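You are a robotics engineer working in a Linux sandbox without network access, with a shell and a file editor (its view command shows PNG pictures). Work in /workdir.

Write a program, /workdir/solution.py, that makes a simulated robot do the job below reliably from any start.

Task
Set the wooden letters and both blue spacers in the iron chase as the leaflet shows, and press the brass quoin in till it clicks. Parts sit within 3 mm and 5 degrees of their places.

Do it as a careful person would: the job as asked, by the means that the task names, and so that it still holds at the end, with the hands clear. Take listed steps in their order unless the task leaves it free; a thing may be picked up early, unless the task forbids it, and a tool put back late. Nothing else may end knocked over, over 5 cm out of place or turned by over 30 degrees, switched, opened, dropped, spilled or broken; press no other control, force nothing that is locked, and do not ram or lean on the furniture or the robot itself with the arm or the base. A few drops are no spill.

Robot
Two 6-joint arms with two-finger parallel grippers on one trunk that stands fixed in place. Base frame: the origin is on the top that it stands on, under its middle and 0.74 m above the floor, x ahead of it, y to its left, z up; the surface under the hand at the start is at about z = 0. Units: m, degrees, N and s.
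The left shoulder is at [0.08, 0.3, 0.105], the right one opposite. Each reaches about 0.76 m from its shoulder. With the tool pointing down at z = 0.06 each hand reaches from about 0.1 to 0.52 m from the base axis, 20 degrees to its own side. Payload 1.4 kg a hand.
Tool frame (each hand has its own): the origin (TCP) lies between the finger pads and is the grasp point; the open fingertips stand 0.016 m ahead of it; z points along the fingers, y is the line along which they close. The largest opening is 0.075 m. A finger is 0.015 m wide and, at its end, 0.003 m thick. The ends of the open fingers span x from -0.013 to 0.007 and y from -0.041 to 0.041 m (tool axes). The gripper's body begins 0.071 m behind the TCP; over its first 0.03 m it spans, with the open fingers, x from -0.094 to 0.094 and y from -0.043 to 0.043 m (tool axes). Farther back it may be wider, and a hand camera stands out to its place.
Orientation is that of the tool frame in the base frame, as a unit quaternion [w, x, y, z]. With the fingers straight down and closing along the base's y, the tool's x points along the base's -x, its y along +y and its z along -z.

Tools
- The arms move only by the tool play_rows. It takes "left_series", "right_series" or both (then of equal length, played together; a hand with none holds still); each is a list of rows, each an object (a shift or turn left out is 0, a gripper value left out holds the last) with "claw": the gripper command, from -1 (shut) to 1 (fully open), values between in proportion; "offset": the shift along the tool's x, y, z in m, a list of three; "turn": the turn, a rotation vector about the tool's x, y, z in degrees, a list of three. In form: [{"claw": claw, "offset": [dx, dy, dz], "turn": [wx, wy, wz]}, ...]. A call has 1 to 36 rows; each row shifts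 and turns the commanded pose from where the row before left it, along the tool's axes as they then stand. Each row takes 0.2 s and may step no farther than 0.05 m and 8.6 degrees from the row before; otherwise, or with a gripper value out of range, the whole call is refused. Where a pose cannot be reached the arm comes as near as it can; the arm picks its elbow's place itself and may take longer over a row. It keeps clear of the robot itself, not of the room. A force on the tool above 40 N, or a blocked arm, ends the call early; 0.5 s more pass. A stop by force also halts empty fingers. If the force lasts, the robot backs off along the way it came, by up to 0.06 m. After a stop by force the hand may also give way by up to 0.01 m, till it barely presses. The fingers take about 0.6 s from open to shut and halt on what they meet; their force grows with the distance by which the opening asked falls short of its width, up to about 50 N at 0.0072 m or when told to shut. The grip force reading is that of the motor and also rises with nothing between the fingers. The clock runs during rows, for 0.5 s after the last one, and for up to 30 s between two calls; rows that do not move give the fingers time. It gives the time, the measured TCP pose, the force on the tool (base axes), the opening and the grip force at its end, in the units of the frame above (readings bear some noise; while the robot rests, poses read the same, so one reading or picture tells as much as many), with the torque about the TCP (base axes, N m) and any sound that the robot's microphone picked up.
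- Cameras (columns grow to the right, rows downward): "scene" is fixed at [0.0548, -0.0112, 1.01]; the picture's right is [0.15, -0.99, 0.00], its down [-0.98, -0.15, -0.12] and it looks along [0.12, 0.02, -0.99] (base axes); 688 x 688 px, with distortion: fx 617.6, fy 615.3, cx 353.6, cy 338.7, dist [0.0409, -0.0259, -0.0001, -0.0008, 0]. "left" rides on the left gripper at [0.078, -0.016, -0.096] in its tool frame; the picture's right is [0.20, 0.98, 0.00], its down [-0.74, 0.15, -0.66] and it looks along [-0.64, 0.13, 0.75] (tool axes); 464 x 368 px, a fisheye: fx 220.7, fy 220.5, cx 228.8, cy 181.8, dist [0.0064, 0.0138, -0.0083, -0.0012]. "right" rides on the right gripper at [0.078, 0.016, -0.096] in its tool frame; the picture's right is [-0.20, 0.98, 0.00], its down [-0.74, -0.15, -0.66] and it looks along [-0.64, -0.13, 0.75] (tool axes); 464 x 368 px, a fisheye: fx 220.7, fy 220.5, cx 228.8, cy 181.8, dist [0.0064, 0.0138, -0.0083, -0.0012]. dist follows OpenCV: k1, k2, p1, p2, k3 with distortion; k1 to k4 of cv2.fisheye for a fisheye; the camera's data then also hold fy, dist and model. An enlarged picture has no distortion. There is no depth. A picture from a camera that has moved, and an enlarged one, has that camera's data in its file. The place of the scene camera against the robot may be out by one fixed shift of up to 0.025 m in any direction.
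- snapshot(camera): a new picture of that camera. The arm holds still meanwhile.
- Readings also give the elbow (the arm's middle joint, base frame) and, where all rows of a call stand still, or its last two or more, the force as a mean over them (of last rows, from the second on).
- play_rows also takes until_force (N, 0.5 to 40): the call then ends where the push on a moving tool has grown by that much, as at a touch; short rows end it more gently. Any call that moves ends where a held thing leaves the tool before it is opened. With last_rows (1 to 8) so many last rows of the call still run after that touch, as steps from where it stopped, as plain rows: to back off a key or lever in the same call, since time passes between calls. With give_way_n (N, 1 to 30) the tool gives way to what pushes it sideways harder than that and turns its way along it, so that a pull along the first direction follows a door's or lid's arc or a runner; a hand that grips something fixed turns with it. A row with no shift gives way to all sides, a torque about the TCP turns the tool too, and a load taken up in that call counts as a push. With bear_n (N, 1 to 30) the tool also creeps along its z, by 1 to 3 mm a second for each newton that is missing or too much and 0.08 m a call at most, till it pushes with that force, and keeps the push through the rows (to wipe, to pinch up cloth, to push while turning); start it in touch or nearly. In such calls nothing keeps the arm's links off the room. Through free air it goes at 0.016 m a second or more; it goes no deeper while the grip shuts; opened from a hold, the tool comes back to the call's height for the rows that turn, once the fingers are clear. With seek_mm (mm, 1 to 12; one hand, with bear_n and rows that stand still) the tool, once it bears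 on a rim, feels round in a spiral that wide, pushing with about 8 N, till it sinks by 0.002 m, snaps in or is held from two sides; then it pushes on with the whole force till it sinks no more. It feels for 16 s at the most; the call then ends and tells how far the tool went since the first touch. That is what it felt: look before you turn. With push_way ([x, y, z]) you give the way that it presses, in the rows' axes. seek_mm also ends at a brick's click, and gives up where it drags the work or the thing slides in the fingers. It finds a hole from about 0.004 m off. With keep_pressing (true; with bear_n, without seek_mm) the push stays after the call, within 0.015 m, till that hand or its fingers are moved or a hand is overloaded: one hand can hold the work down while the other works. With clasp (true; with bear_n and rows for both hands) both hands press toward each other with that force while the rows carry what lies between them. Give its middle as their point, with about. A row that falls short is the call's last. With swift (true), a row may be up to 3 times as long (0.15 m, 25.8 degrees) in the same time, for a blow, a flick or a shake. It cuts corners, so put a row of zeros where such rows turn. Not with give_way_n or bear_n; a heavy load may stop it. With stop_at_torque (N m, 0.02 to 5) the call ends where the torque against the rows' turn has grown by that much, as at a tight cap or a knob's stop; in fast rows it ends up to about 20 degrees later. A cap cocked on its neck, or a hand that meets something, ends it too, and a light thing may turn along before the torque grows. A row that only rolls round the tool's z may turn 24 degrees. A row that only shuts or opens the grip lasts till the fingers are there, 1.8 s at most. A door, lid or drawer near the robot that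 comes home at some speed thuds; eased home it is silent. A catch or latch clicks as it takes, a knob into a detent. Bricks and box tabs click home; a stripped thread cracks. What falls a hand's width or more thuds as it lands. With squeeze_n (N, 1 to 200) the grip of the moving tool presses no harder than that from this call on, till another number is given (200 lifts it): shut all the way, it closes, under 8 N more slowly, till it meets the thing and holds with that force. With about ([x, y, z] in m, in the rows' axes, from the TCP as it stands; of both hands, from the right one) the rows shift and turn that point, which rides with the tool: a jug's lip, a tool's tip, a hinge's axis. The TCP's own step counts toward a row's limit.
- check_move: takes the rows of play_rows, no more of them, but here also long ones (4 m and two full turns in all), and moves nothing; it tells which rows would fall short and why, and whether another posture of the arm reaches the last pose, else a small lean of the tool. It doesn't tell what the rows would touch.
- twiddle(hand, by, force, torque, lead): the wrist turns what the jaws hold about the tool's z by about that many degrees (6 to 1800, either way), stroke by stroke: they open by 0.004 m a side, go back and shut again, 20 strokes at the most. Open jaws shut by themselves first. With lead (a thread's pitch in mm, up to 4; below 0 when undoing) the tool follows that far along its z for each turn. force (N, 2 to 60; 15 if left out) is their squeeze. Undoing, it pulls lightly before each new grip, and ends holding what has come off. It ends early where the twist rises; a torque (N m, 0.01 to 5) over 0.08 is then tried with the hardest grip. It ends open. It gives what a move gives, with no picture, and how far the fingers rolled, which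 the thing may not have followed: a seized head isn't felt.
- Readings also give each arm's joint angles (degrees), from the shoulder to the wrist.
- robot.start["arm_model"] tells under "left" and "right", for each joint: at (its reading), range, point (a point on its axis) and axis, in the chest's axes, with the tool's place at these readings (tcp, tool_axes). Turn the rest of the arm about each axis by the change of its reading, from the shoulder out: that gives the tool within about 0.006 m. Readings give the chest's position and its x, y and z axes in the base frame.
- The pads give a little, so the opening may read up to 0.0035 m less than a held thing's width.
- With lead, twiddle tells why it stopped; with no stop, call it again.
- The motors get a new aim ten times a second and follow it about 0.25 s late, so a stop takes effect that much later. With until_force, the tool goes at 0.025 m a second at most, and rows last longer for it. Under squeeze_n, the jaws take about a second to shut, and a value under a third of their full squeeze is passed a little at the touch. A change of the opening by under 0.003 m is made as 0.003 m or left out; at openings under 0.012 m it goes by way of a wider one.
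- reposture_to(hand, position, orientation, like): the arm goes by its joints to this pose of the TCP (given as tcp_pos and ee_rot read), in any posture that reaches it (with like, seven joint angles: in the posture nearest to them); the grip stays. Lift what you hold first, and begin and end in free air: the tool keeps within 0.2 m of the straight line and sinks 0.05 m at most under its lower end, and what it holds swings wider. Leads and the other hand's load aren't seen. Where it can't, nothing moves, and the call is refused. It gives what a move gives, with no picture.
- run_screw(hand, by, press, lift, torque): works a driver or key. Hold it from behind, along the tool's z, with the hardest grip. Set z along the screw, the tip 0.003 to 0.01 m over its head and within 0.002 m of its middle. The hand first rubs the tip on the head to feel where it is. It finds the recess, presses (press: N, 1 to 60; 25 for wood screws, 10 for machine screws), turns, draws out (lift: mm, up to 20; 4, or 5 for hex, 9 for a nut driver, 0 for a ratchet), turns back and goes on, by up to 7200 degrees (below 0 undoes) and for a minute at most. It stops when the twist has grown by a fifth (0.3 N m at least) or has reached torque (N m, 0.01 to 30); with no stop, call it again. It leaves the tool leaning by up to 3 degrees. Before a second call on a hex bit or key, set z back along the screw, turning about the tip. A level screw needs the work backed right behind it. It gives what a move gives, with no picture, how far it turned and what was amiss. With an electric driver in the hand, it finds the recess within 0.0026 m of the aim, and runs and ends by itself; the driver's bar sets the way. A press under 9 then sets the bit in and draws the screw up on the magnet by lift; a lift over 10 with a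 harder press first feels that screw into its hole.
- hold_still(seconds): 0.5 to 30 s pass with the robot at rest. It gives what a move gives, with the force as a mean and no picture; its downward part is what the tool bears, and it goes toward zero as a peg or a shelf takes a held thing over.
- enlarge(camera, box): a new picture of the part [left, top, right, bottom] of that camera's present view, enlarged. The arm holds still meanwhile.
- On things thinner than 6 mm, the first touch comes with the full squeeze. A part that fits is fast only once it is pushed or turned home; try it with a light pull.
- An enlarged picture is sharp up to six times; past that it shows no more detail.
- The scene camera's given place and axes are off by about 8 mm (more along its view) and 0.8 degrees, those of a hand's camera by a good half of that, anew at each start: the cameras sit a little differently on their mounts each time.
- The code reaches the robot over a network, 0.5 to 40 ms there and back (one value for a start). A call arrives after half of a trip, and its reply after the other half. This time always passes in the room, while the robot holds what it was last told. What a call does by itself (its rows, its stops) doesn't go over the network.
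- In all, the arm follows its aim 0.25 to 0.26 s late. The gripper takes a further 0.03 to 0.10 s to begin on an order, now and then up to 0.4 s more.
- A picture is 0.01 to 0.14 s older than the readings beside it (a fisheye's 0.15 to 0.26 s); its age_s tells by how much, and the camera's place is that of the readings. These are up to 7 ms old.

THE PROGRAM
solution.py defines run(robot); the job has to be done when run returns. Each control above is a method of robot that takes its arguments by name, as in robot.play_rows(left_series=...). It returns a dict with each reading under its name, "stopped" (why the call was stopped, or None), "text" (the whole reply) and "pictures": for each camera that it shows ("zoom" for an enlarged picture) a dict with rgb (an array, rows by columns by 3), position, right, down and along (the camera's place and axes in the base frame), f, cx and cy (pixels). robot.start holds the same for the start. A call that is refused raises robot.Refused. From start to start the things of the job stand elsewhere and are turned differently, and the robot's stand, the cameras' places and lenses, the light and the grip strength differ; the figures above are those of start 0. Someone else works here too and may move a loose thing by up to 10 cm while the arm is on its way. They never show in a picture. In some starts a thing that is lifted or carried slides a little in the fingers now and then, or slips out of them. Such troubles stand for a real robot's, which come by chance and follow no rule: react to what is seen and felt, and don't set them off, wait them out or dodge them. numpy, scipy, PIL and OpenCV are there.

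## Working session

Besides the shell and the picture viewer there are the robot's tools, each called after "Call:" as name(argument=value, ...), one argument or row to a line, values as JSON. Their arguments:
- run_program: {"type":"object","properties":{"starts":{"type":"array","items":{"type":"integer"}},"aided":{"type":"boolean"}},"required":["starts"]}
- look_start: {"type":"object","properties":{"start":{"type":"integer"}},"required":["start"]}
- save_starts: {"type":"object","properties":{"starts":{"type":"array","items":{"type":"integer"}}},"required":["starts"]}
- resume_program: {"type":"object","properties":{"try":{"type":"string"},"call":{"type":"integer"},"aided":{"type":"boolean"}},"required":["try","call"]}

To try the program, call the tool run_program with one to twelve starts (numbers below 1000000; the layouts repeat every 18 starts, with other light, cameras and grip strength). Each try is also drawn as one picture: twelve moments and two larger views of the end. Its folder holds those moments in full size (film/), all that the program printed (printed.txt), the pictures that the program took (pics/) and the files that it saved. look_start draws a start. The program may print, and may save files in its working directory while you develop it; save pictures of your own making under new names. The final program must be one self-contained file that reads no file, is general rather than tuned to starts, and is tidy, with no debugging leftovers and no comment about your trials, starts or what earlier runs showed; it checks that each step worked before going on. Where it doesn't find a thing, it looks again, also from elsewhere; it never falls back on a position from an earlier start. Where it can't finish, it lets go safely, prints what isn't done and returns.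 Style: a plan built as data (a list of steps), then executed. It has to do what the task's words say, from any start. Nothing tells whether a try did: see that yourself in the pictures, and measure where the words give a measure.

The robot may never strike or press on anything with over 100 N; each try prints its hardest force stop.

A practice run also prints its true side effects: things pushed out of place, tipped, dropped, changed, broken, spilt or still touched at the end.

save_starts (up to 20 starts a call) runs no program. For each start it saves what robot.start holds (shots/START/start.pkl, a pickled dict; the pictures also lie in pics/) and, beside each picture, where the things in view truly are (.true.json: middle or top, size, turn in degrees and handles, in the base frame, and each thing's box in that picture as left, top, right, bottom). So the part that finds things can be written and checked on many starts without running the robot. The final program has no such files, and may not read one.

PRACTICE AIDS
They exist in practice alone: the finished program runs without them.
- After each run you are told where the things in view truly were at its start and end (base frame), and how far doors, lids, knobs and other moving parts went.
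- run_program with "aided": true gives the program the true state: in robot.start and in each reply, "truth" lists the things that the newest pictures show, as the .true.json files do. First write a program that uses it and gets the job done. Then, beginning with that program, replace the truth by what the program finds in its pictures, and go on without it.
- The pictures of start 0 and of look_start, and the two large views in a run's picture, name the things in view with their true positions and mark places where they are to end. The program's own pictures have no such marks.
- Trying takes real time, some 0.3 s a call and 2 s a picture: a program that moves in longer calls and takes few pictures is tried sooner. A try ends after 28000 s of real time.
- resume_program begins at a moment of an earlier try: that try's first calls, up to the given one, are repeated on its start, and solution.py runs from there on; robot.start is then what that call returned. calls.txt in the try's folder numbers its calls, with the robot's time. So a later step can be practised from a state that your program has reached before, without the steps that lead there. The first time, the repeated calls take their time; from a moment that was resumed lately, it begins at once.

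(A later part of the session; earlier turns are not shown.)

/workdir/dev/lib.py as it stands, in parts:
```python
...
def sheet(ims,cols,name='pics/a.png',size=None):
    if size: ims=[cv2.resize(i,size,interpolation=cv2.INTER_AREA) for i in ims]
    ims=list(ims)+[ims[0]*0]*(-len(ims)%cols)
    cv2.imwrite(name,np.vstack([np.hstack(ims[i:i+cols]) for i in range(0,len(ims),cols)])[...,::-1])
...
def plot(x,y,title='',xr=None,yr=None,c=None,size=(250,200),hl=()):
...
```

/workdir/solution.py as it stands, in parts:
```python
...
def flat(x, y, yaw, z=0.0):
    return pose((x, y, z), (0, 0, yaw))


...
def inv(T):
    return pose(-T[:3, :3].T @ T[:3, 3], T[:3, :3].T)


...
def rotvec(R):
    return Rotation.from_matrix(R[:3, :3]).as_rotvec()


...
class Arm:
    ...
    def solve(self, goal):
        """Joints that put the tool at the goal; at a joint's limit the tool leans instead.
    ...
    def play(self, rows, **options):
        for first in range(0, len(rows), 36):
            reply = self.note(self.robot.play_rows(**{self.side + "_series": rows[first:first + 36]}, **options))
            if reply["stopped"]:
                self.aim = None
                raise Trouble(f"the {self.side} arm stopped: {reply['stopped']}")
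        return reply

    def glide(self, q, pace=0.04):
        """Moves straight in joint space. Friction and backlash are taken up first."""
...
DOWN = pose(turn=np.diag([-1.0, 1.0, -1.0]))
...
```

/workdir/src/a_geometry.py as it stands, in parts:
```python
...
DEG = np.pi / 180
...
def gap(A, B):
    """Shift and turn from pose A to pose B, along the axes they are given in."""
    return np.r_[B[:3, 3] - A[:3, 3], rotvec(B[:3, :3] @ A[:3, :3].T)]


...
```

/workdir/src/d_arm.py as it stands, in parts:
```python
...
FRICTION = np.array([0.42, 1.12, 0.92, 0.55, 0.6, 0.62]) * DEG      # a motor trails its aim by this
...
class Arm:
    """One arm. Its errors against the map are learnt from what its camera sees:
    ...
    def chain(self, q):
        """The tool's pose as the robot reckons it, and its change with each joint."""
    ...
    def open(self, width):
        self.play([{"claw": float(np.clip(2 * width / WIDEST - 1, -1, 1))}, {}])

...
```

View /workdir/pics/a.png

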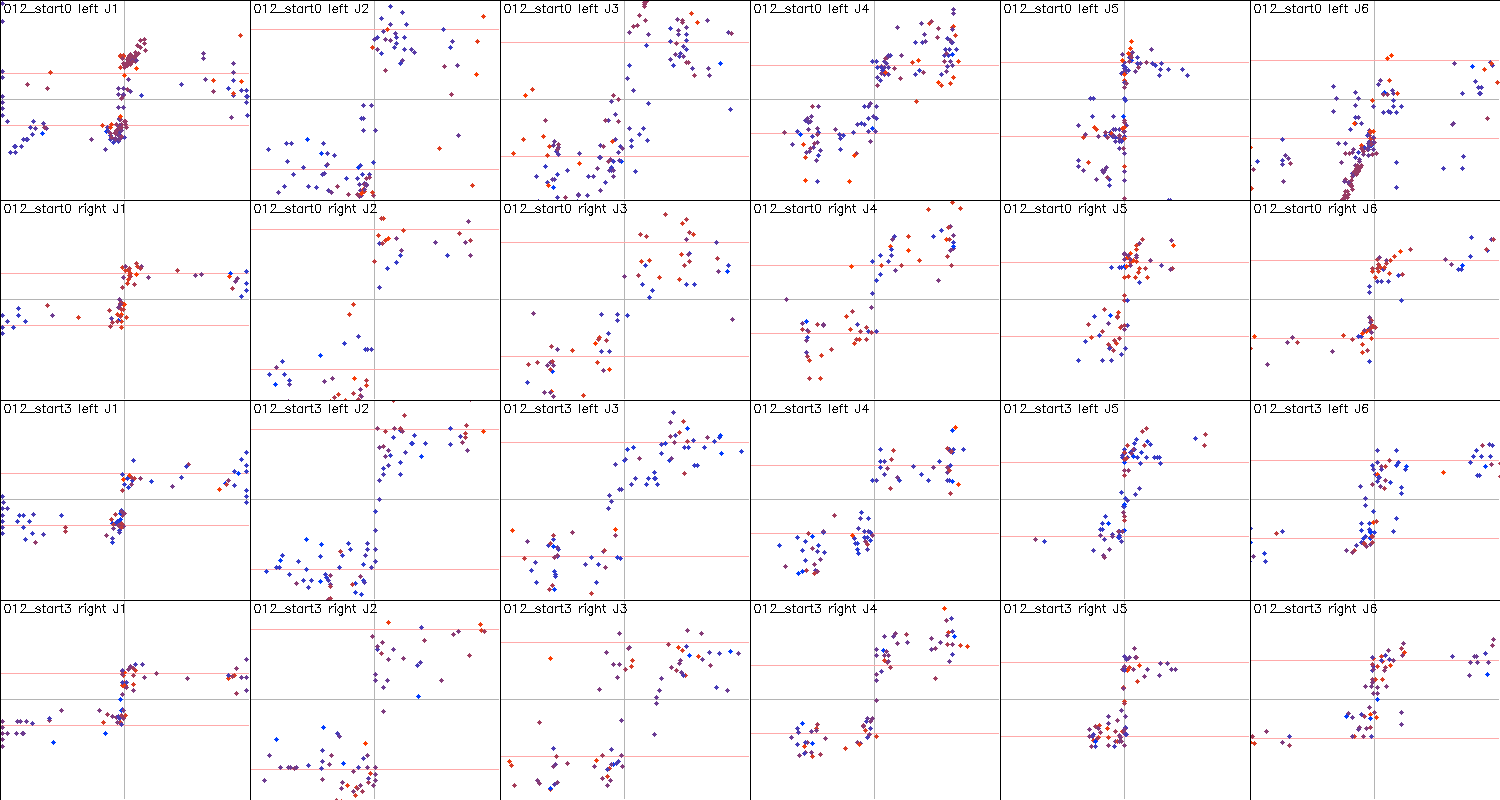

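```bash
cd /workdir && cat > dev/t14.py <<'EOF'
exec(open('dev/lib.py').read())
ims=[]
for r,run_ in enumerate(sys.argv[1:]):
    G=pickle.load(open(f'runs/{run_}/rec.pkl','rb'))['glides']
    for s,side in enumerate(('left','right')):
        g=[x for x in G if x['side']==side and x['aim0'] is not None]
        way=np.array([x['motors']-x['motors0'] for x in g])/DEG; lag=np.array([x['aim']-x['motors'] for x in g])/DEG
        for j in range(6):
            k=np.abs(way[:,j])>0.15
            ims.append(plot(np.arange(len(g))[k],lag[k,j],f'{run_} {side} J{j+1}',None,(-2,2),np.sign(way[k,j]),size=(640,160),hl=[FRICTION[j]/DEG,-FRICTION[j]/DEG]))
sheet(ims,3)
EOF
python3 dev/t14.py 012_start0 012_start3; grep -v locate runs/012_start0/dbg.txt | cut -c1-200 | grep -B32 -m1 "did not go"
```

```text
[ 99 129.1 p48]   see E [0.   0.01 0.   0.   0.   0.34]
[100 130.3 p48]   open 0 35.0 49.8
[101 132.2 p48]   go r [190.05  92.58  73.  ] miss [-1.25  1.01 -2.11 -0.22  0.1   0.17] F [0.4, -0.5, -1.0]
[102 132.2 p49]   held E 0.94 slid [ 0.93 -0.56 -0.19 -0.23  1.46 -0.32] in chase [-46.28 -88.2   45.36] [-0.83  1.37 81.09] TRUE err [ 0.81 -1.47 -0.25] yaw 0.8 tilt 1
[103 136.2 p49]   go r [280.54 113.32  73.  ] miss [ 1.17 -1.4   2.15  0.66 -0.47 -0.34] F [-3.1, -5.0, -1.6]
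[104 136.2 p50]   held E 0.95 slid [ 1.29 -0.06 -0.61  0.43  1.54  0.11] in chase [-66.32   2.05  49.49] [ 0.77 -0.97 -1.15] TRUE err [-0.62 -1.07 -0.11] yaw 0.5 tilt 2
[105 138.0 p50]   go r [280.68 113.96  56.78] miss [-0.79 -2.12 -7.08 -1.22  0.55  0.1 ] F [2.2, 6.0, 0.7]
[106 138.0 p51]   held E 0.96 slid [ 0.48  0.26 -0.83 -0.05 -0.07  0.35] in chase [-65.27  -0.81  25.86] [-0.51 -1.52  0.16] TRUE err [-1.22 -3.04  0.26] yaw 0.9 tilt 1
[107 139.8 p51]   go r [280.94 114.51  41.98] miss [-3.31 -3.91 -1.03 -1.33  0.56  0.06] F [2.5, 4.3, 1.4]
[108 139.8 p52]   held E 0.98 slid [ 0.41  0.2  -0.81 -0.1  -0.33 -0.14] in chase [-65.91  -3.76  17.73] [-0.58 -0.88  0.46] TRUE err [-1.15 -2.56  1.13] yaw 0.2 tilt 1
[109 141.6 p52]   go r [281.09 115.09  41.21] miss [ 1.28 -0.26  0.07  0.    0.02 -0.19] F [-2.0, -5.2, -1.0]
[110 141.6 p53]   held E 0.97 slid [ 0.28  0.17 -0.4  -0.25  0.01 -0.38] in chase [-68.9    1.69  18.72] [-0.33 -0.    0.07] TRUE err [-0.79 -2.68  2.12] yaw 0.8 tilt 2
[111 143.4 p53]   go r [281.15 115.38  40.82] miss [-0.17 -1.98 -2.64 -0.53  0.28 -0.11] F [2.2, 3.5, -0.4]
[112 143.4 p54]   held E 0.94 slid [ 0.19  0.17 -0.41 -0.18 -0.17 -0.47] in chase [-67.57  -0.98  15.72] [-0.51 -0.39  0.47] TRUE err [-1.4  -2.96  2.12] yaw 1.2 tilt 2
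[113 145.2 p54]   go r [281.24 115.65  40.42] miss [-1.48  0.24 -1.04 -0.07  0.27  0.16] F [-1.1, -2.6, -1.0]
[114 145.2 p55]   held E 0.95 slid [ 0.24  0.24 -0.25 -0.54  0.09 -0.14] in chase [-69.88  -1.25  17.98] [-0.76 -0.09  0.32] TRUE err [-1.66 -3.73  2.38] yaw 2.0 tilt 2
[115 147.1 p55]   go r [281.28 115.86  40.18] miss [-0.87 -1.16 -4.61 -0.71  0.09 -0.13] F [2.6, 4.6, 0.6]
[116 147.1 p56]   held E 0.94 slid [-0.16 -0.07 -0.04  0.12 -0.4  -0.22] in chase [-68.81  -1.03  14.57] [ 0.03 -0.25  0.1 ] TRUE err [-1.58 -2.76  2.97] yaw 1.8 tilt 2
[117 148.9 p56]   go r [281.25 115.85  28.25] miss [-1.68 -1.41  4.89 -0.28  0.26  0.06] F [0.5, 1.5, 7.6]
[118 148.9 p57]   held E 0.93 slid [-0.12  0.05 -0.13 -0.11 -0.35  0.15] in chase [-68.47  -1.03  12.4 ] [-0.26  0.17 -0.15] TRUE err [-1.52 -3.18  2.8 ] yaw 1.5 tilt 2
[119 150.7 p57]   go r [281.27 115.87  40.03] miss [-0.27  0.89  0.07  0.27  0.19 -0.06] F [-1.6, -4.7, -1.2]
[120 150.7 p58]   held E 0.96 slid [ 0.29  0.15 -0.02 -0.27  0.4  -0.14] in chase [-70.36  -0.97  16.6 ] [-0.58 -0.33  0.14] TRUE err [-1.41 -3.19  3.  ] yaw 1.8 tilt 1
[121 152.4 p58]   go r [281.31 116.    40.  ] miss [-0.41 -1.61 -5.99 -0.74  0.24 -0.15] F [2.6, 6.1, 1.5]
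[122 152.4 p59]   held E 0.94 slid [-0.19 -0.09 -0.04  0.2  -0.37  0.17] in chase [-68.71  -1.07  12.63] [-0.05 -0.31 -0.22] TRUE err [-1.61 -2.84  3.03] yaw 1.5 tilt 1
[123 154.2 p59]   go r [281.3  115.95  39.97] miss [-0.91  0.15 -1.19  0.11  0.12 -0.21] F [-3.7, -5.3, -1.1]
[124 154.2 p60]   held E 0.97 slid [ 0.19  0.08  0.09 -0.18  0.4   0.08] in chase [-69.71   0.14  17.41] [-0.23 -0.22 -0.41] TRUE err [-1.37 -2.85  2.81] yaw 1.3 tilt 2
[125 156.0 p60]   go r [281.31 115.99  28.15] miss [-1.06 -2.56  6.34 -0.13 -0.18 -0.09] F [2.5, 4.5, 4.1]
[126 156.0 p61]   held E 0.9 slid [-0.12  0.02 -0.38  0.12 -0.53 -0.15] in chase [-67.39  -1.2   13.14] [0.33 0.35 0.16] TRUE err [-1.79 -3.3   2.54] yaw 1.8 tilt 2
[127 157.8 p61]   go r [281.38 116.08  39.68] miss [-0.93  0.01 -0.43  0.45  0.25 -0.24] F [-2.8, -5.3, -0.7]
[128 157.8 p62]   held E 0.95 slid [ 0.27  0.08  0.21 -0.22  0.57 -0.19] in chase [-69.66  -0.04  17.36] [-0.37 -0.11 -0.11] TRUE err [-1.52 -2.92  2.76] yaw 1.6 tilt 2
[129 159.6 p62]   go r [281.37 116.12  27.98] miss [-0.77 -2.54  5.89 -0.01 -0.24 -0.09] F [3.0, 5.0, 4.2]
[130 159.6 p63]   held E 0.92 slid [-0.26 -0.07 -0.17  0.12 -0.6   0.14] in chase [-67.58  -1.15  13.1 ] [ 0.3   0.59 -0.18] TRUE err [-1.74 -3.16  2.49] yaw 1.5 tilt 2
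[130 159.6 p63] TROUBLE the E did not go into the chase
```

View /workdir/pics/a.png

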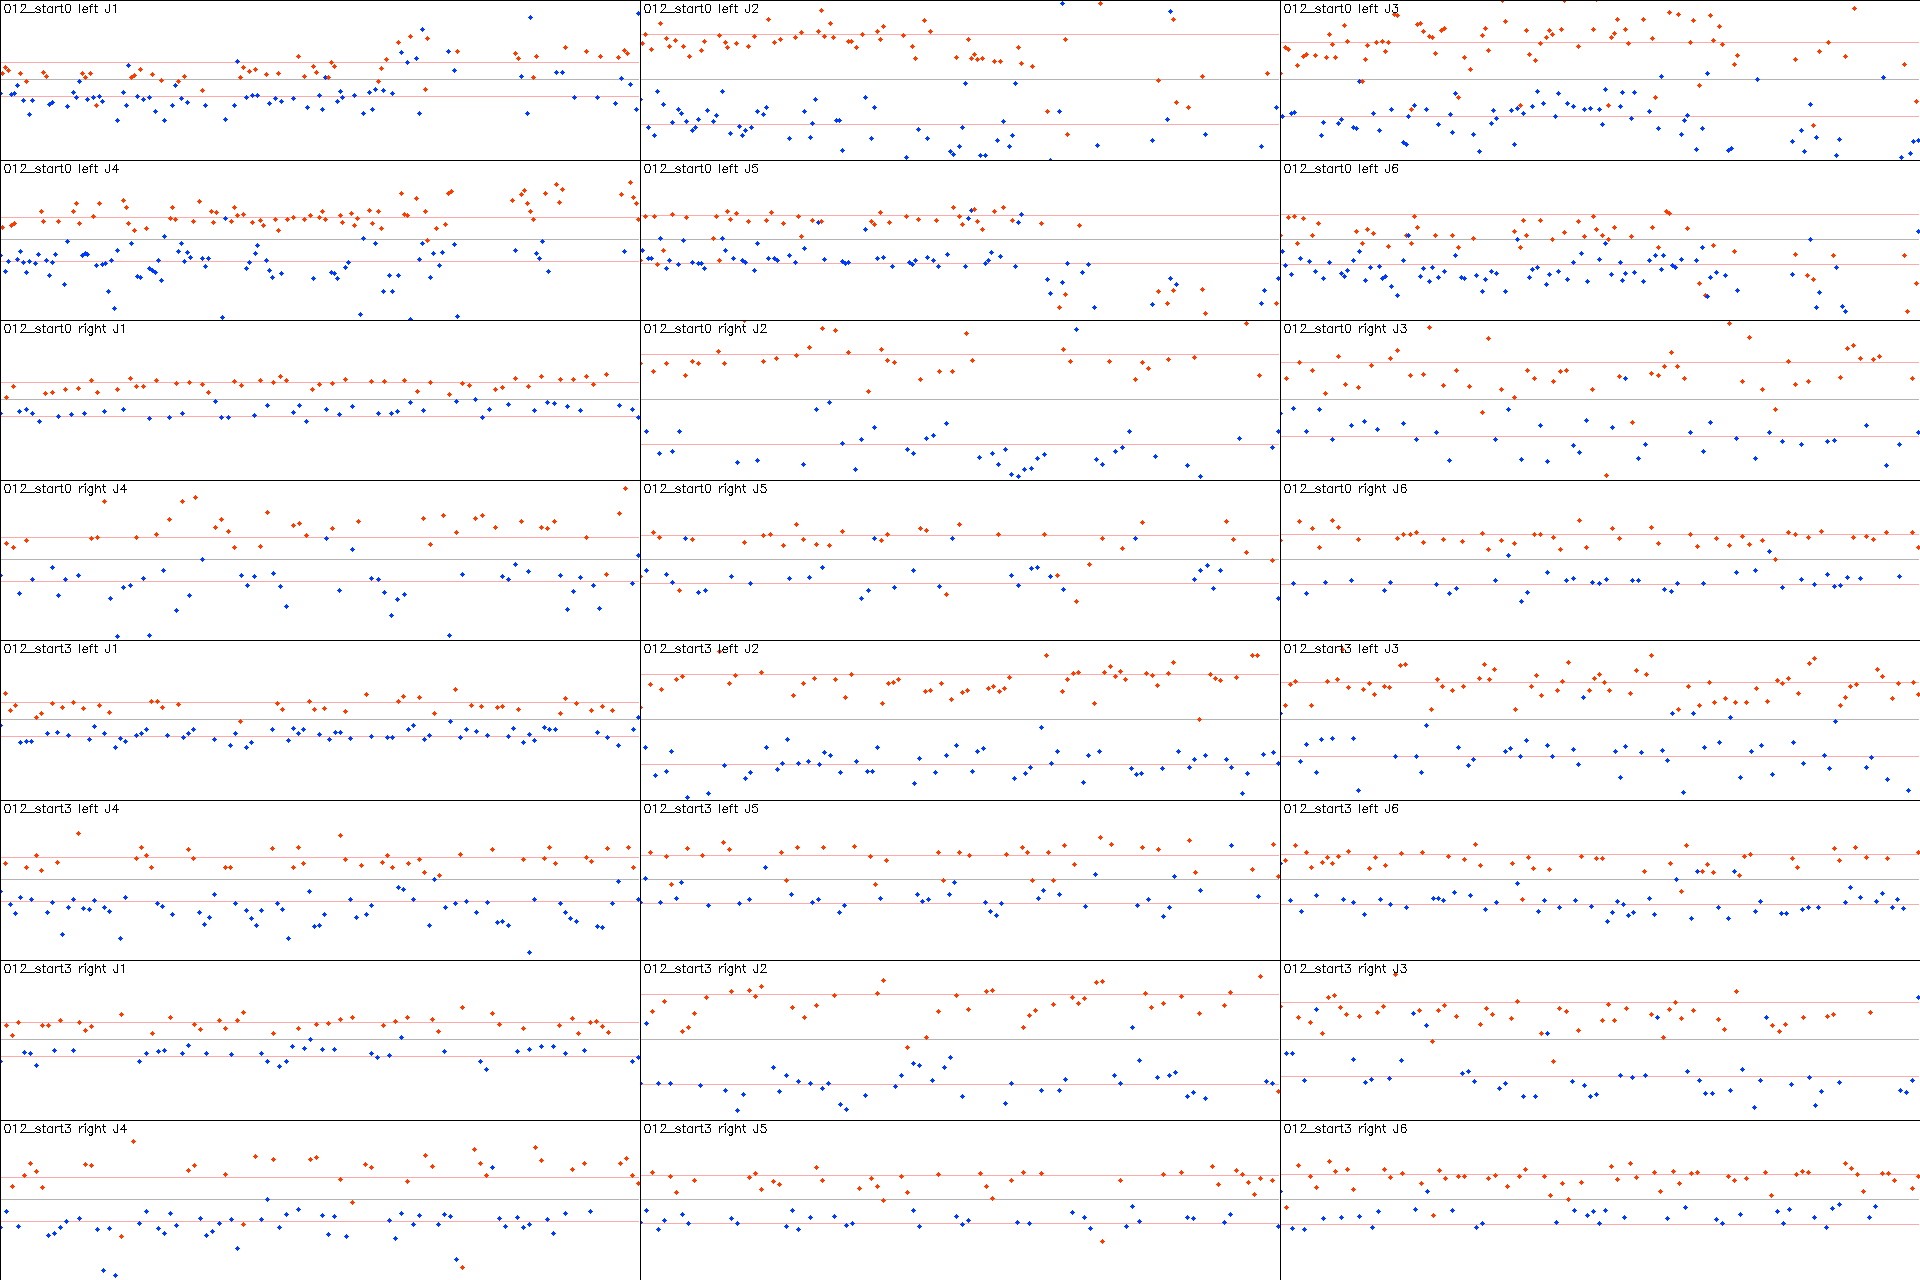

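```bash
cd /workdir && cat > dev/t15.py <<'EOF'
exec(open('dev/lib.py').read())
class R: start=pickle.load(open('shots/3/start.pkl','rb'))
ims=[]
G=pickle.load(open(f'runs/012_start3/rec.pkl','rb'))['glides']
for s,side in enumerate(('left','right')):
    arm=Arm(R,side)
    g=[x for x in G if x['side']==side and x['aim0'] is not None and x['read'][2,3]>0.04]
    tau=np.array([arm.chain(x['motors'])[1].T@np.r_[x['F'],x['M']] for x in g])
    way=np.array([x['motors']-x['motors0'] for x in g])/DEG; lag=np.array([x['aim']-x['motors'] for x in g])/DEG
    print('chain-read',np.array([gap(arm.chain(x['motors'])[0],x['read']) for x in g]).std(0)*np.r_[[1000]*3,[57]*3])
    for j in range(6):
        p=np.polyfit(lag[:,j],tau[:,j],1);print(side,j,p[0]/DEG,p[1],(np.polyval(p,lag[:,j])-tau[:,j]).std()/abs(p[0]))
        ims.append(plot(lag[:,j],tau[:,j],f'{side} J{j+1} tau vs lag',(-2,2),None,np.sign(way[:,j]),size=(300,240)))
    for j in range(6):
        k=np.abs(way[:,j])>0.15;m=np.array([x['motors'][j] for x in g])/DEG
        ims.append(plot(m[k],lag[k,j],f'{side} J{j+1} lag vs angle {m.min():.0f} {m.max():.0f}',None,(-2,2),np.sign(way[k,j]),size=(300,240)))
sheet(ims,6)
EOF
python3 dev/t15.py
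```

```text
chain-read [0.21 0.22 0.22 0.06 0.06 0.06]
left 0 -14.500879924443556 0.017773006835579152 0.6311453774724136
left 1 1.36307262336777 0.08571949364876164 17.28786731603331
left 2 -41.98453037639552 -0.048186064970480495 0.6579626512052431
left 3 18.79305210930866 0.030902561151810354 1.5871060373048365
left 4 -4.287376213711233 -0.011024672079742243 1.2355685543113493
left 5 -2.13011335581862 -0.01171667290739727 1.689133618786801
chain-read [0.17 0.21 0.21 0.06 0.05 0.06]
right 0 -17.937134084013113 -0.020845492327782857 0.5448235969612013
right 1 7.532303339151134 0.17581788995616837 3.2854888145764467
right 2 -42.52804845701946 -0.18639886117831447 0.7725658224581715
right 3 18.015993046100636 -0.142334075926452 1.8132779560811347
right 4 -3.095599441719011 -0.0055014807259256135 2.138756875545626
right 5 -3.6455060724091264 0.008734067470460542 1.015267014701833
```

View /workdir/pics/a.png

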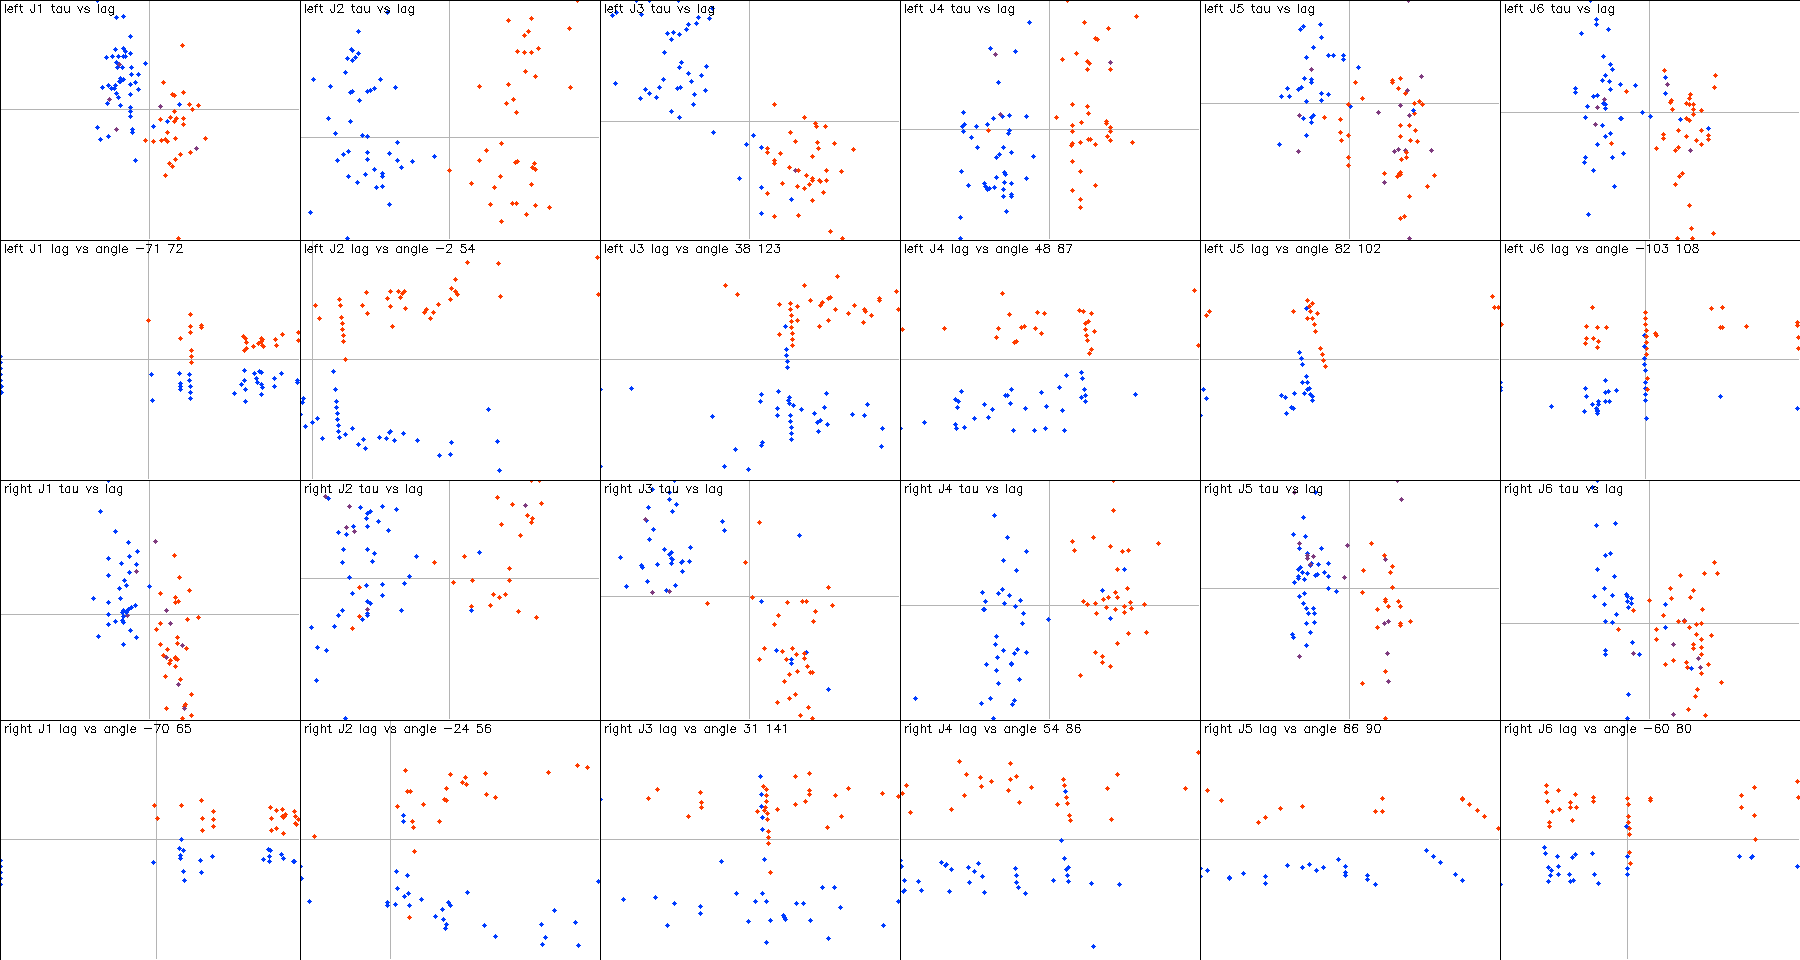

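```bash
cd /workdir && cat > dev/t16.py <<'EOF'
exec(open('dev/lib.py').read())
G=pickle.load(open(f'runs/{sys.argv[1]}/rec.pkl','rb'))['glides']
for x in G:
    if int(sys.argv[2])<=x['n']<=int(sys.argv[3]):
        print(x['n'],x['side'][0],'daim',(x['aim']-x['aim0'])/DEG,'dmot',(x['motors']-x['motors0'])/DEG,'lag',(x['aim']-x['motors'])/DEG)
EOF
python3 dev/t16.py 012_start3 45 80 | sed 's/  */ /g'; python3 dev/t16.py 012_start0 103 130| sed 's/  */ /g'
```

```text
45 l daim [ 25.1 48.69 -53.85 14.53 0. 8.13] dmot [ 25. 48.6 -54.7 14.9 -0.4 7.3] lag [ 0.15 1.09 -0.49 0.24 -0.08 0.44]
47 l daim [-1.2 -3.94 11.06 -8.77 1.05 0.32] dmot [-0.7 -0.9 9.6 -7.7 0.2 0.2] lag [-0.35 -1.95 0.97 -0.84 0.77 0.56]
49 l daim [ 1.34 0.04 -2.15 -0.34 0.02 0.14] dmot [ 0.6 -0.1 -0.7 -0.6 0. 0.3] lag [ 0.39 -1.82 -0.48 -0.58 0.79 0.4 ]
51 l daim [-1.43 -0.06 2.18 1.32 0.03 0.39] dmot [-0.7 0. 0.7 0.3 0.1 0.2] lag [-0.34 -1.87 1. 0.44 0.72 0.59]
53 l daim [ 1.34 -0.15 3.97 -4.91 0.08 -1.5 ] dmot [ 0.7 0. 3.2 -3.1 0.2 -0.4] lag [ 0.3 -2.02 1.76 -1.37 0.6 -0.51]
55 l daim [-1.3 -0.05 -0.07 -0.14 -1.46 1.42] dmot [-0.6 -0.2 0.9 -0.8 -0.2 0.2] lag [-0.4 -1.87 0.8 -0.71 -0.66 0.71]
57 l daim [ 1.43 0. -1.88 0. -0.05 -1.58] dmot [ 0.6 -0.1 -0.6 -0.2 -0.1 -0.3] lag [ 0.43 -1.77 -0.48 -0.51 -0.6 -0.57]
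60 l daim [ 0. 4.58 -14.51 13.17 0. 0. ] dmot [ 0.1 1.2 -13.2 11.7 -0.1 -0.1] lag [ 0.33 1.71 -1.79 1.16 -0.5 -0.37]
62 l daim [ 0.95 -48.87 73.45 -25.89 1.94 -50.8 ] dmot [ 1. -46. 70.9 -24. 0.5 -50.3] lag [ 0.28 -1.16 0.77 -0.73 0.94 -0.87]
64 l daim [-1.28 3.86 1.94 -3.51 0.13 2.04] dmot [-0.5 1.8 1.8 -3.5 0.3 0.9] lag [-0.5 0.9 0.9 -0.75 0.76 0.28]
66 l daim [ 0.02 1.01 2.22 -2.69 -0.01 0.98] dmot [-0.3 0.8 2.5 -2.9 0. 0.7] lag [-0.18 1.12 0.62 -0.54 0.75 0.55]
68 l daim [ 1.13 -2.74 0. -0.43 -1.66 -1.65] dmot [ 0.6 -0.1 0. -0.1 -0.3 -0.6] lag [ 0.35 -1.52 0.62 -0.87 -0.61 -0.49]
70 l daim [-1.4 -0.17 0.52 -0.14 -0.1 1.34] dmot [-0.7 -0.2 0.3 -0.3 -0.1 0.5] lag [-0.36 -1.49 0.84 -0.71 -0.61 0.35]
72 l daim [ 1.34 -0.15 0.16 -0.3 -0.1 -1.38] dmot [ 0.8 -0.3 0.2 -0.2 -0.2 -0.4] lag [ 0.19 -1.35 0.8 -0.8 -0.51 -0.62]
74 l daim [-1.38 -0.06 -1.94 0.15 -0.16 0. ] dmot [-0.5 -0.1 -0.2 0. 0. -0.1] lag [-0.7 -1.31 -0.94 -0.65 -0.67 -0.52]
76 l daim [ 0.02 3.4 3.71 -2.82 0. 1.37] dmot [-0.2 0.9 1.4 -2. -0.1 0.2] lag [-0.48 1.19 1.37 -1.47 -0.57 0.65]
78 l daim [-1.26 -3.58 1.51 -0.17 -0.24 -2.44] dmot [-1.2 -1.7 1.5 -1.2 -1.1 -1.1] lag [-0.54 -0.69 1.38 -0.44 0.29 -0.69]
80 l daim [0. 0. 0. 0. 0. 0.] dmot [ 0. -0.1 0. 0. -0.1 0. ] lag [-0.54 -0.59 1.38 -0.44 0.39 -0.69]
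103 r daim [ -3.28 26.59 -41.7 15.61 1.56 -102.39] dmot [ -2.8 23. -40.2 14.7 0.7 -101.1] lag [-0.29 2.01 -2.27 1.46 0.43 -0.78]
105 r daim [ 0. -4.99 10.21 -7.94 -2.35 -0.89] dmot [ 0. -0.8 6.9 -5.5 -1.3 -1.1] lag [-0.29 -2.18 1.04 -0.98 -0.62 -0.58]
107 r daim [ 1.25 -0.35 3.98 -3.86 -0.19 1.59] dmot [ 0.7 -1. 3.8 -2.9 -0.1 0.5] lag [ 0.25 -1.53 1.22 -1.94 -0.7 0.52]
109 r daim [-1.3 3.08 -2.94 0.83 1.6 0.41] dmot [-0.8 0.6 -1.1 -0.4 0.3 0.3] lag [-0.25 0.95 -0.61 -0.71 0.6 0.62]
111 r daim [ 1.48 -2.44 2.02 -0.24 0.32 0.41] dmot [ 0.7 -0.1 0.8 -0.3 0.3 0.4] lag [ 0.53 -1.39 0.61 -0.65 0.62 0.63]
113 r daim [-0.01 2.71 -2.42 1.49 0.29 0.56] dmot [ 0.2 0.3 -0.8 0.3 0.1 0.5] lag [ 0.32 1.03 -1.01 0.54 0.81 0.69]
115 r daim [ 0.2 -2.78 2.75 -1.93 0.45 0.33] dmot [ 0.2 -0.1 1.1 -0.9 0.9 0.6] lag [ 0.32 -1.65 0.63 -0.48 0.36 0.42]
117 r daim [-1.3 2.94 1.97 -2.03 -1.25 0. ] dmot [-0.5 -0.1 0.8 -0.6 -0.4 0. ] lag [-0.48 1.39 1.8 -1.91 -0.49 0.42]
119 r daim [ 1.45 0.83 -5.83 4.74 1.56 -1.25] dmot [ 0.5 1.1 -3.2 2.2 0.2 -0.2] lag [ 0.47 1.11 -0.82 0.63 0.87 -0.63]
121 r daim [ 0. -3.34 3.08 -2.21 0.12 1.54] dmot [ 0. -0.6 1.9 -1.3 0.5 0.4] lag [ 0.47 -1.62 0.36 -0.27 0.49 0.51]
123 r daim [-1.43 3.13 -3.1 2.19 -1.35 -1.56] dmot [-0.5 0.2 -1.2 0.9 -0.4 -0.2] lag [-0.46 1.31 -1.54 1.02 -0.46 -0.86]
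125 r daim [ 1.45 -3.35 6.36 -5.09 1.32 -0.07] dmot [ 0.6 -1.8 4.1 -2.8 0.5 -0.2] lag [ 0.39 -0.24 0.72 -1.27 0.36 -0.72]
127 r daim [-1.34 3.62 -6.71 5.32 -1.27 1.57] dmot [-0.6 1.6 -3.8 2.6 -0.7 0.4] lag [-0.35 1.78 -2.19 1.45 -0.2 0.45]
129 r daim [ 1.37 -3.66 6.71 -5.35 1.25 0. ] dmot [ 0.6 -1.8 4.2 -3. 0.7 0.1] lag [ 0.42 -0.08 0.32 -0.9 0.35 0.35]
```

```bash
cd /workdir && cat > dev/z_exp.py <<'EOF'

import pickle
np.set_printoptions(precision=2,suppress=True,linewidth=200)
def run(robot):
    arm=Arm(robot,'right'); out=[]
    def raw(qs,tag):
        path=[arm.chain(q)[0] for q in [arm.aim,*qs]]
        steps=[inv(a)@b for a,b in zip(path,path[1:])]; arm.aim=qs[-1]; m0=arm.motors
        r=arm.play([{"offset":T[:3,3].tolist(),"turn":np.degrees(rotvec(T)).tolist()} for T in steps])
        print(f"{tag:14s} t {r['time_s']:6.1f} dmot {(arm.motors-m0)/DEG} lag {(arm.aim-arm.motors)/DEG} tcp {gap(path[-1],arm.read)[:3]*1000}")
    def line(q,n,tag,holds=2):
        raw(list(np.linspace(arm.aim,q,n+1)[1:]),tag)
        for _ in range(holds): raw([arm.aim],'   hold')
    for x,y in (0.30,0.08),(0.28,-0.1):
        hi=arm.solve(flat(x,y,0,0.1)@DOWN)[0]; lo=arm.solve(flat(x,y,0,0.075)@DOWN)[0]
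        arm.glide(hi); print('POSE',hi/DEG,(lo-hi)/DEG)
        for n in 1,3,8,25:
            line(lo,n,f'down {n}'); line(hi,n,f'up {n}')
        for j in 1,2:
            for sgn in 1,-1:
                for k in range(12): line(arm.aim+np.eye(6)[j]*0.4*DEG*sgn,1,f'J{j+1} {sgn}',0)
EOF
cat src/[a-y]_*.py dev/z_exp.py > solution.py
```

```text
(no output)
```

Call:
run_program(
  starts=[3],
  aided=true,
)

```text
start 3: the program ran to its end; ended at 138 s after 147 calls; force stops 0; side effects: none; picture: runs/013_start3/film.png
truly, at the start (base frame, m): blue spacer middle [0.374, -0.016, 0.01], turned -39.0 degrees; letter e block middle [0.335, -0.129, 0.012], turned 128.0 degrees; letter l block middle [0.189, 0.058, 0.012], turned -175.0 degrees; letter i block middle [0.295, -0.221, 0.012], turned 140.0 degrees; letter g block middle [0.423, 0.251, 0.012], turned 158.0 degrees; letter a block middle [0.391, 0.113, 0.012], turned 110.0 degrees; letter r block middle [0.202, -0.234, 0.012], turned 135.0 degrees; letter f block middle [0.332, 0.175, 0.012], turned -27.0 degrees; blue spacer middle [0.332, -0.295, 0.01], turned 170.0 degrees; spring quoin middle [0.206, -0.104, 0.01], turned 74.0 degrees; paper fence middle [0.427, 0.36, 0.008], turned -90.0 degrees; thumb nut middle [0.342, 0.355, 0.008], turned -90.0 degrees; bearing block middle [0.348, 0.42, 0.018], turned -88.0 degrees; bearing cap middle [0.442, 0.42, 0.008], turned -93.0 degrees; thumb nut middle [0.257, 0.355, 0.008], turned -90.0 degrees; bearing block middle [0.256, 0.42, 0.018], turned -92.0 degrees
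truly, at the end (base frame, m): blue spacer middle [0.374, -0.016, 0.01], turned -39.0 degrees; letter e block middle [0.335, -0.129, 0.012], turned 128.0 degrees; letter l block middle [0.189, 0.058, 0.012], turned -175.0 degrees; letter i block middle [0.295, -0.221, 0.012], turned 140.0 degrees; letter g block middle [0.423, 0.251, 0.012], turned 158.0 degrees; letter a block middle [0.391, 0.113, 0.012], turned 110.0 degrees; letter r block middle [0.202, -0.234, 0.012], turned 135.0 degrees; letter f block middle [0.332, 0.175, 0.012], turned -27.0 degrees; blue spacer middle [0.332, -0.295, 0.01], turned 170.0 degrees; spring quoin middle [0.206, -0.104, 0.01], turned 74.0 degrees; paper fence middle [0.427, 0.36, 0.008], turned -90.0 degrees; thumb nut middle [0.342, 0.355, 0.008], turned -90.0 degrees; bearing block middle [0.348, 0.42, 0.018], turned -88.0 degrees; bearing cap middle [0.442, 0.42, 0.008], turned -93.0 degrees; thumb nut middle [0.257, 0.355, 0.008], turned -90.0 degrees; bearing block middle [0.256, 0.42, 0.018], turned -92.0 degrees
.    1.67 -0.56]
J3 1           t  124.7 dmot [0.  0.  0.4 0.  0.  0. ] lag [ 0.17 -0.87  1.02 -0.04 -0.    0.18] tcp [ 3.99  1.91 -0.31]
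J3 1           t  125.4 dmot [0.  0.  0.7 0.1 0.  0. ] lag [ 0.17 -0.87  0.72 -0.14 -0.    0.18] tcp [ 2.6   0.85 -1.37]
J3 1           t  126.1 dmot [0.  0.  0.3 0.  0.  0. ] lag [ 0.17 -0.87  0.82 -0.14 -0.    0.18] tcp [ 2.81  1.29 -1.15]
J3 1           t  126.8 dmot [0.1 0.  0.3 0.  0.  0. ] lag [ 0.07 -0.87  0.92 -0.14 -0.    0.18] tcp [ 2.93  1.84 -0.64]
J3 1           t  127.5 dmot [0.  0.  0.5 0.  0.  0. ] lag [ 0.07 -0.87  0.82 -0.14 -0.    0.18] tcp [ 2.65  1.5  -1.04]
J3 1           t  128.3 dmot [ 0.  -0.1  0.4  0.   0.   0. ] lag [ 0.07 -0.77  0.82 -0.14 -0.    0.18] tcp [ 2.59  1.27 -0.85]
J3 1           t  129.1 dmot [0.  0.  0.4 0.  0.  0. ] lag [ 0.07 -0.77  0.82 -0.14 -0.    0.18] tcp [ 2.53  1.14 -0.88]
J3 1           t  129.8 dmot [0.  0.  0.5 0.  0.  0. ] lag [ 0.07 -0.77  0.72 -0.14 -0.    0.18] tcp [ 2.48  1.31 -0.93]
J3 -1          t  130.5 dmot [-0.1  0.   0.   0.   0.   0. ] lag [ 0.17 -0.77  0.32 -0.14 -0.    0.18] tcp [ 1.03  0.04 -2.38]
J3 -1          t  131.2 dmot [ 0.1  0.  -0.1  0.   0.   0. ] lag [ 0.07 -0.77  0.02 -0.14 -0.    0.18] tcp [-0.61 -0.93 -3.65]
J3 -1          t  131.9 dmot [-0.1  0.   0.   0.   0.   0. ] lag [ 0.17 -0.77 -0.38 -0.14 -0.    0.18] tcp [-1.85 -2.4  -5.04]
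J3 -1          t  132.7 dmot [0. 0. 0. 0. 0. 0.] lag [ 0.17 -0.77 -0.78 -0.14 -0.    0.18] tcp [-3.37 -3.36 -6.24]
J3 -1          t  133.4 dmot [-0.1  0.  -0.4  0.   0.   0. ] lag [ 0.27 -0.77 -0.78 -0.14 -0.    0.18] tcp [-2.89 -3.71 -6.25]
J3 -1          t  134.1 dmot [ 0.2  0.  -0.8  0.   0.   0. ] lag [ 0.07 -0.77 -0.38 -0.14 -0.    0.18] tcp [-2.   -1.75 -5.07]
J3 -1          t  134.8 dmot [ 0.   0.  -0.1  0.   0.1  0. ] lag [ 0.07 -0.77 -0.68 -0.14 -0.1   0.18] tcp [-3.11 -2.79 -6.31]
J3 -1          t  135.6 dmot [ 0.   0.  -0.4  0.   0.   0. ] lag [ 0.07 -0.77 -0.68 -0.14 -0.1   0.18] tcp [-2.6  -2.83 -6.06]
J3 -1          t  136.3 dmot [ 0.   0.  -0.4  0.   0.   0. ] lag [ 0.07 -0.77 -0.68 -0.14 -0.1   0.18] tcp [-2.79 -2.85 -6.13]
J3 -1          t  137.0 dmot [ 0.   0.  -0.3  0.   0.   0. ] lag [ 0.07 -0.77 -0.78 -0.14 -0.1   0.18] tcp [-3.47 -2.78 -6.81]
J3 -1          t  137.7 dmot [-0.1  0.  -0.3 -0.1 -0.1  0. ] lag [ 0.17 -0.77 -0.88 -0.04 -0.    0.18] tcp [-3.14 -3.29 -6.9 ]
J3 -1          t  138.4 dmot [ 0.1  0.  -0.5  0.   0.1  0. ] lag [ 0.07 -0.77 -0.78 -0.04 -0.1   0.18] tcp [-2.6 -2.8 -6.5]
```

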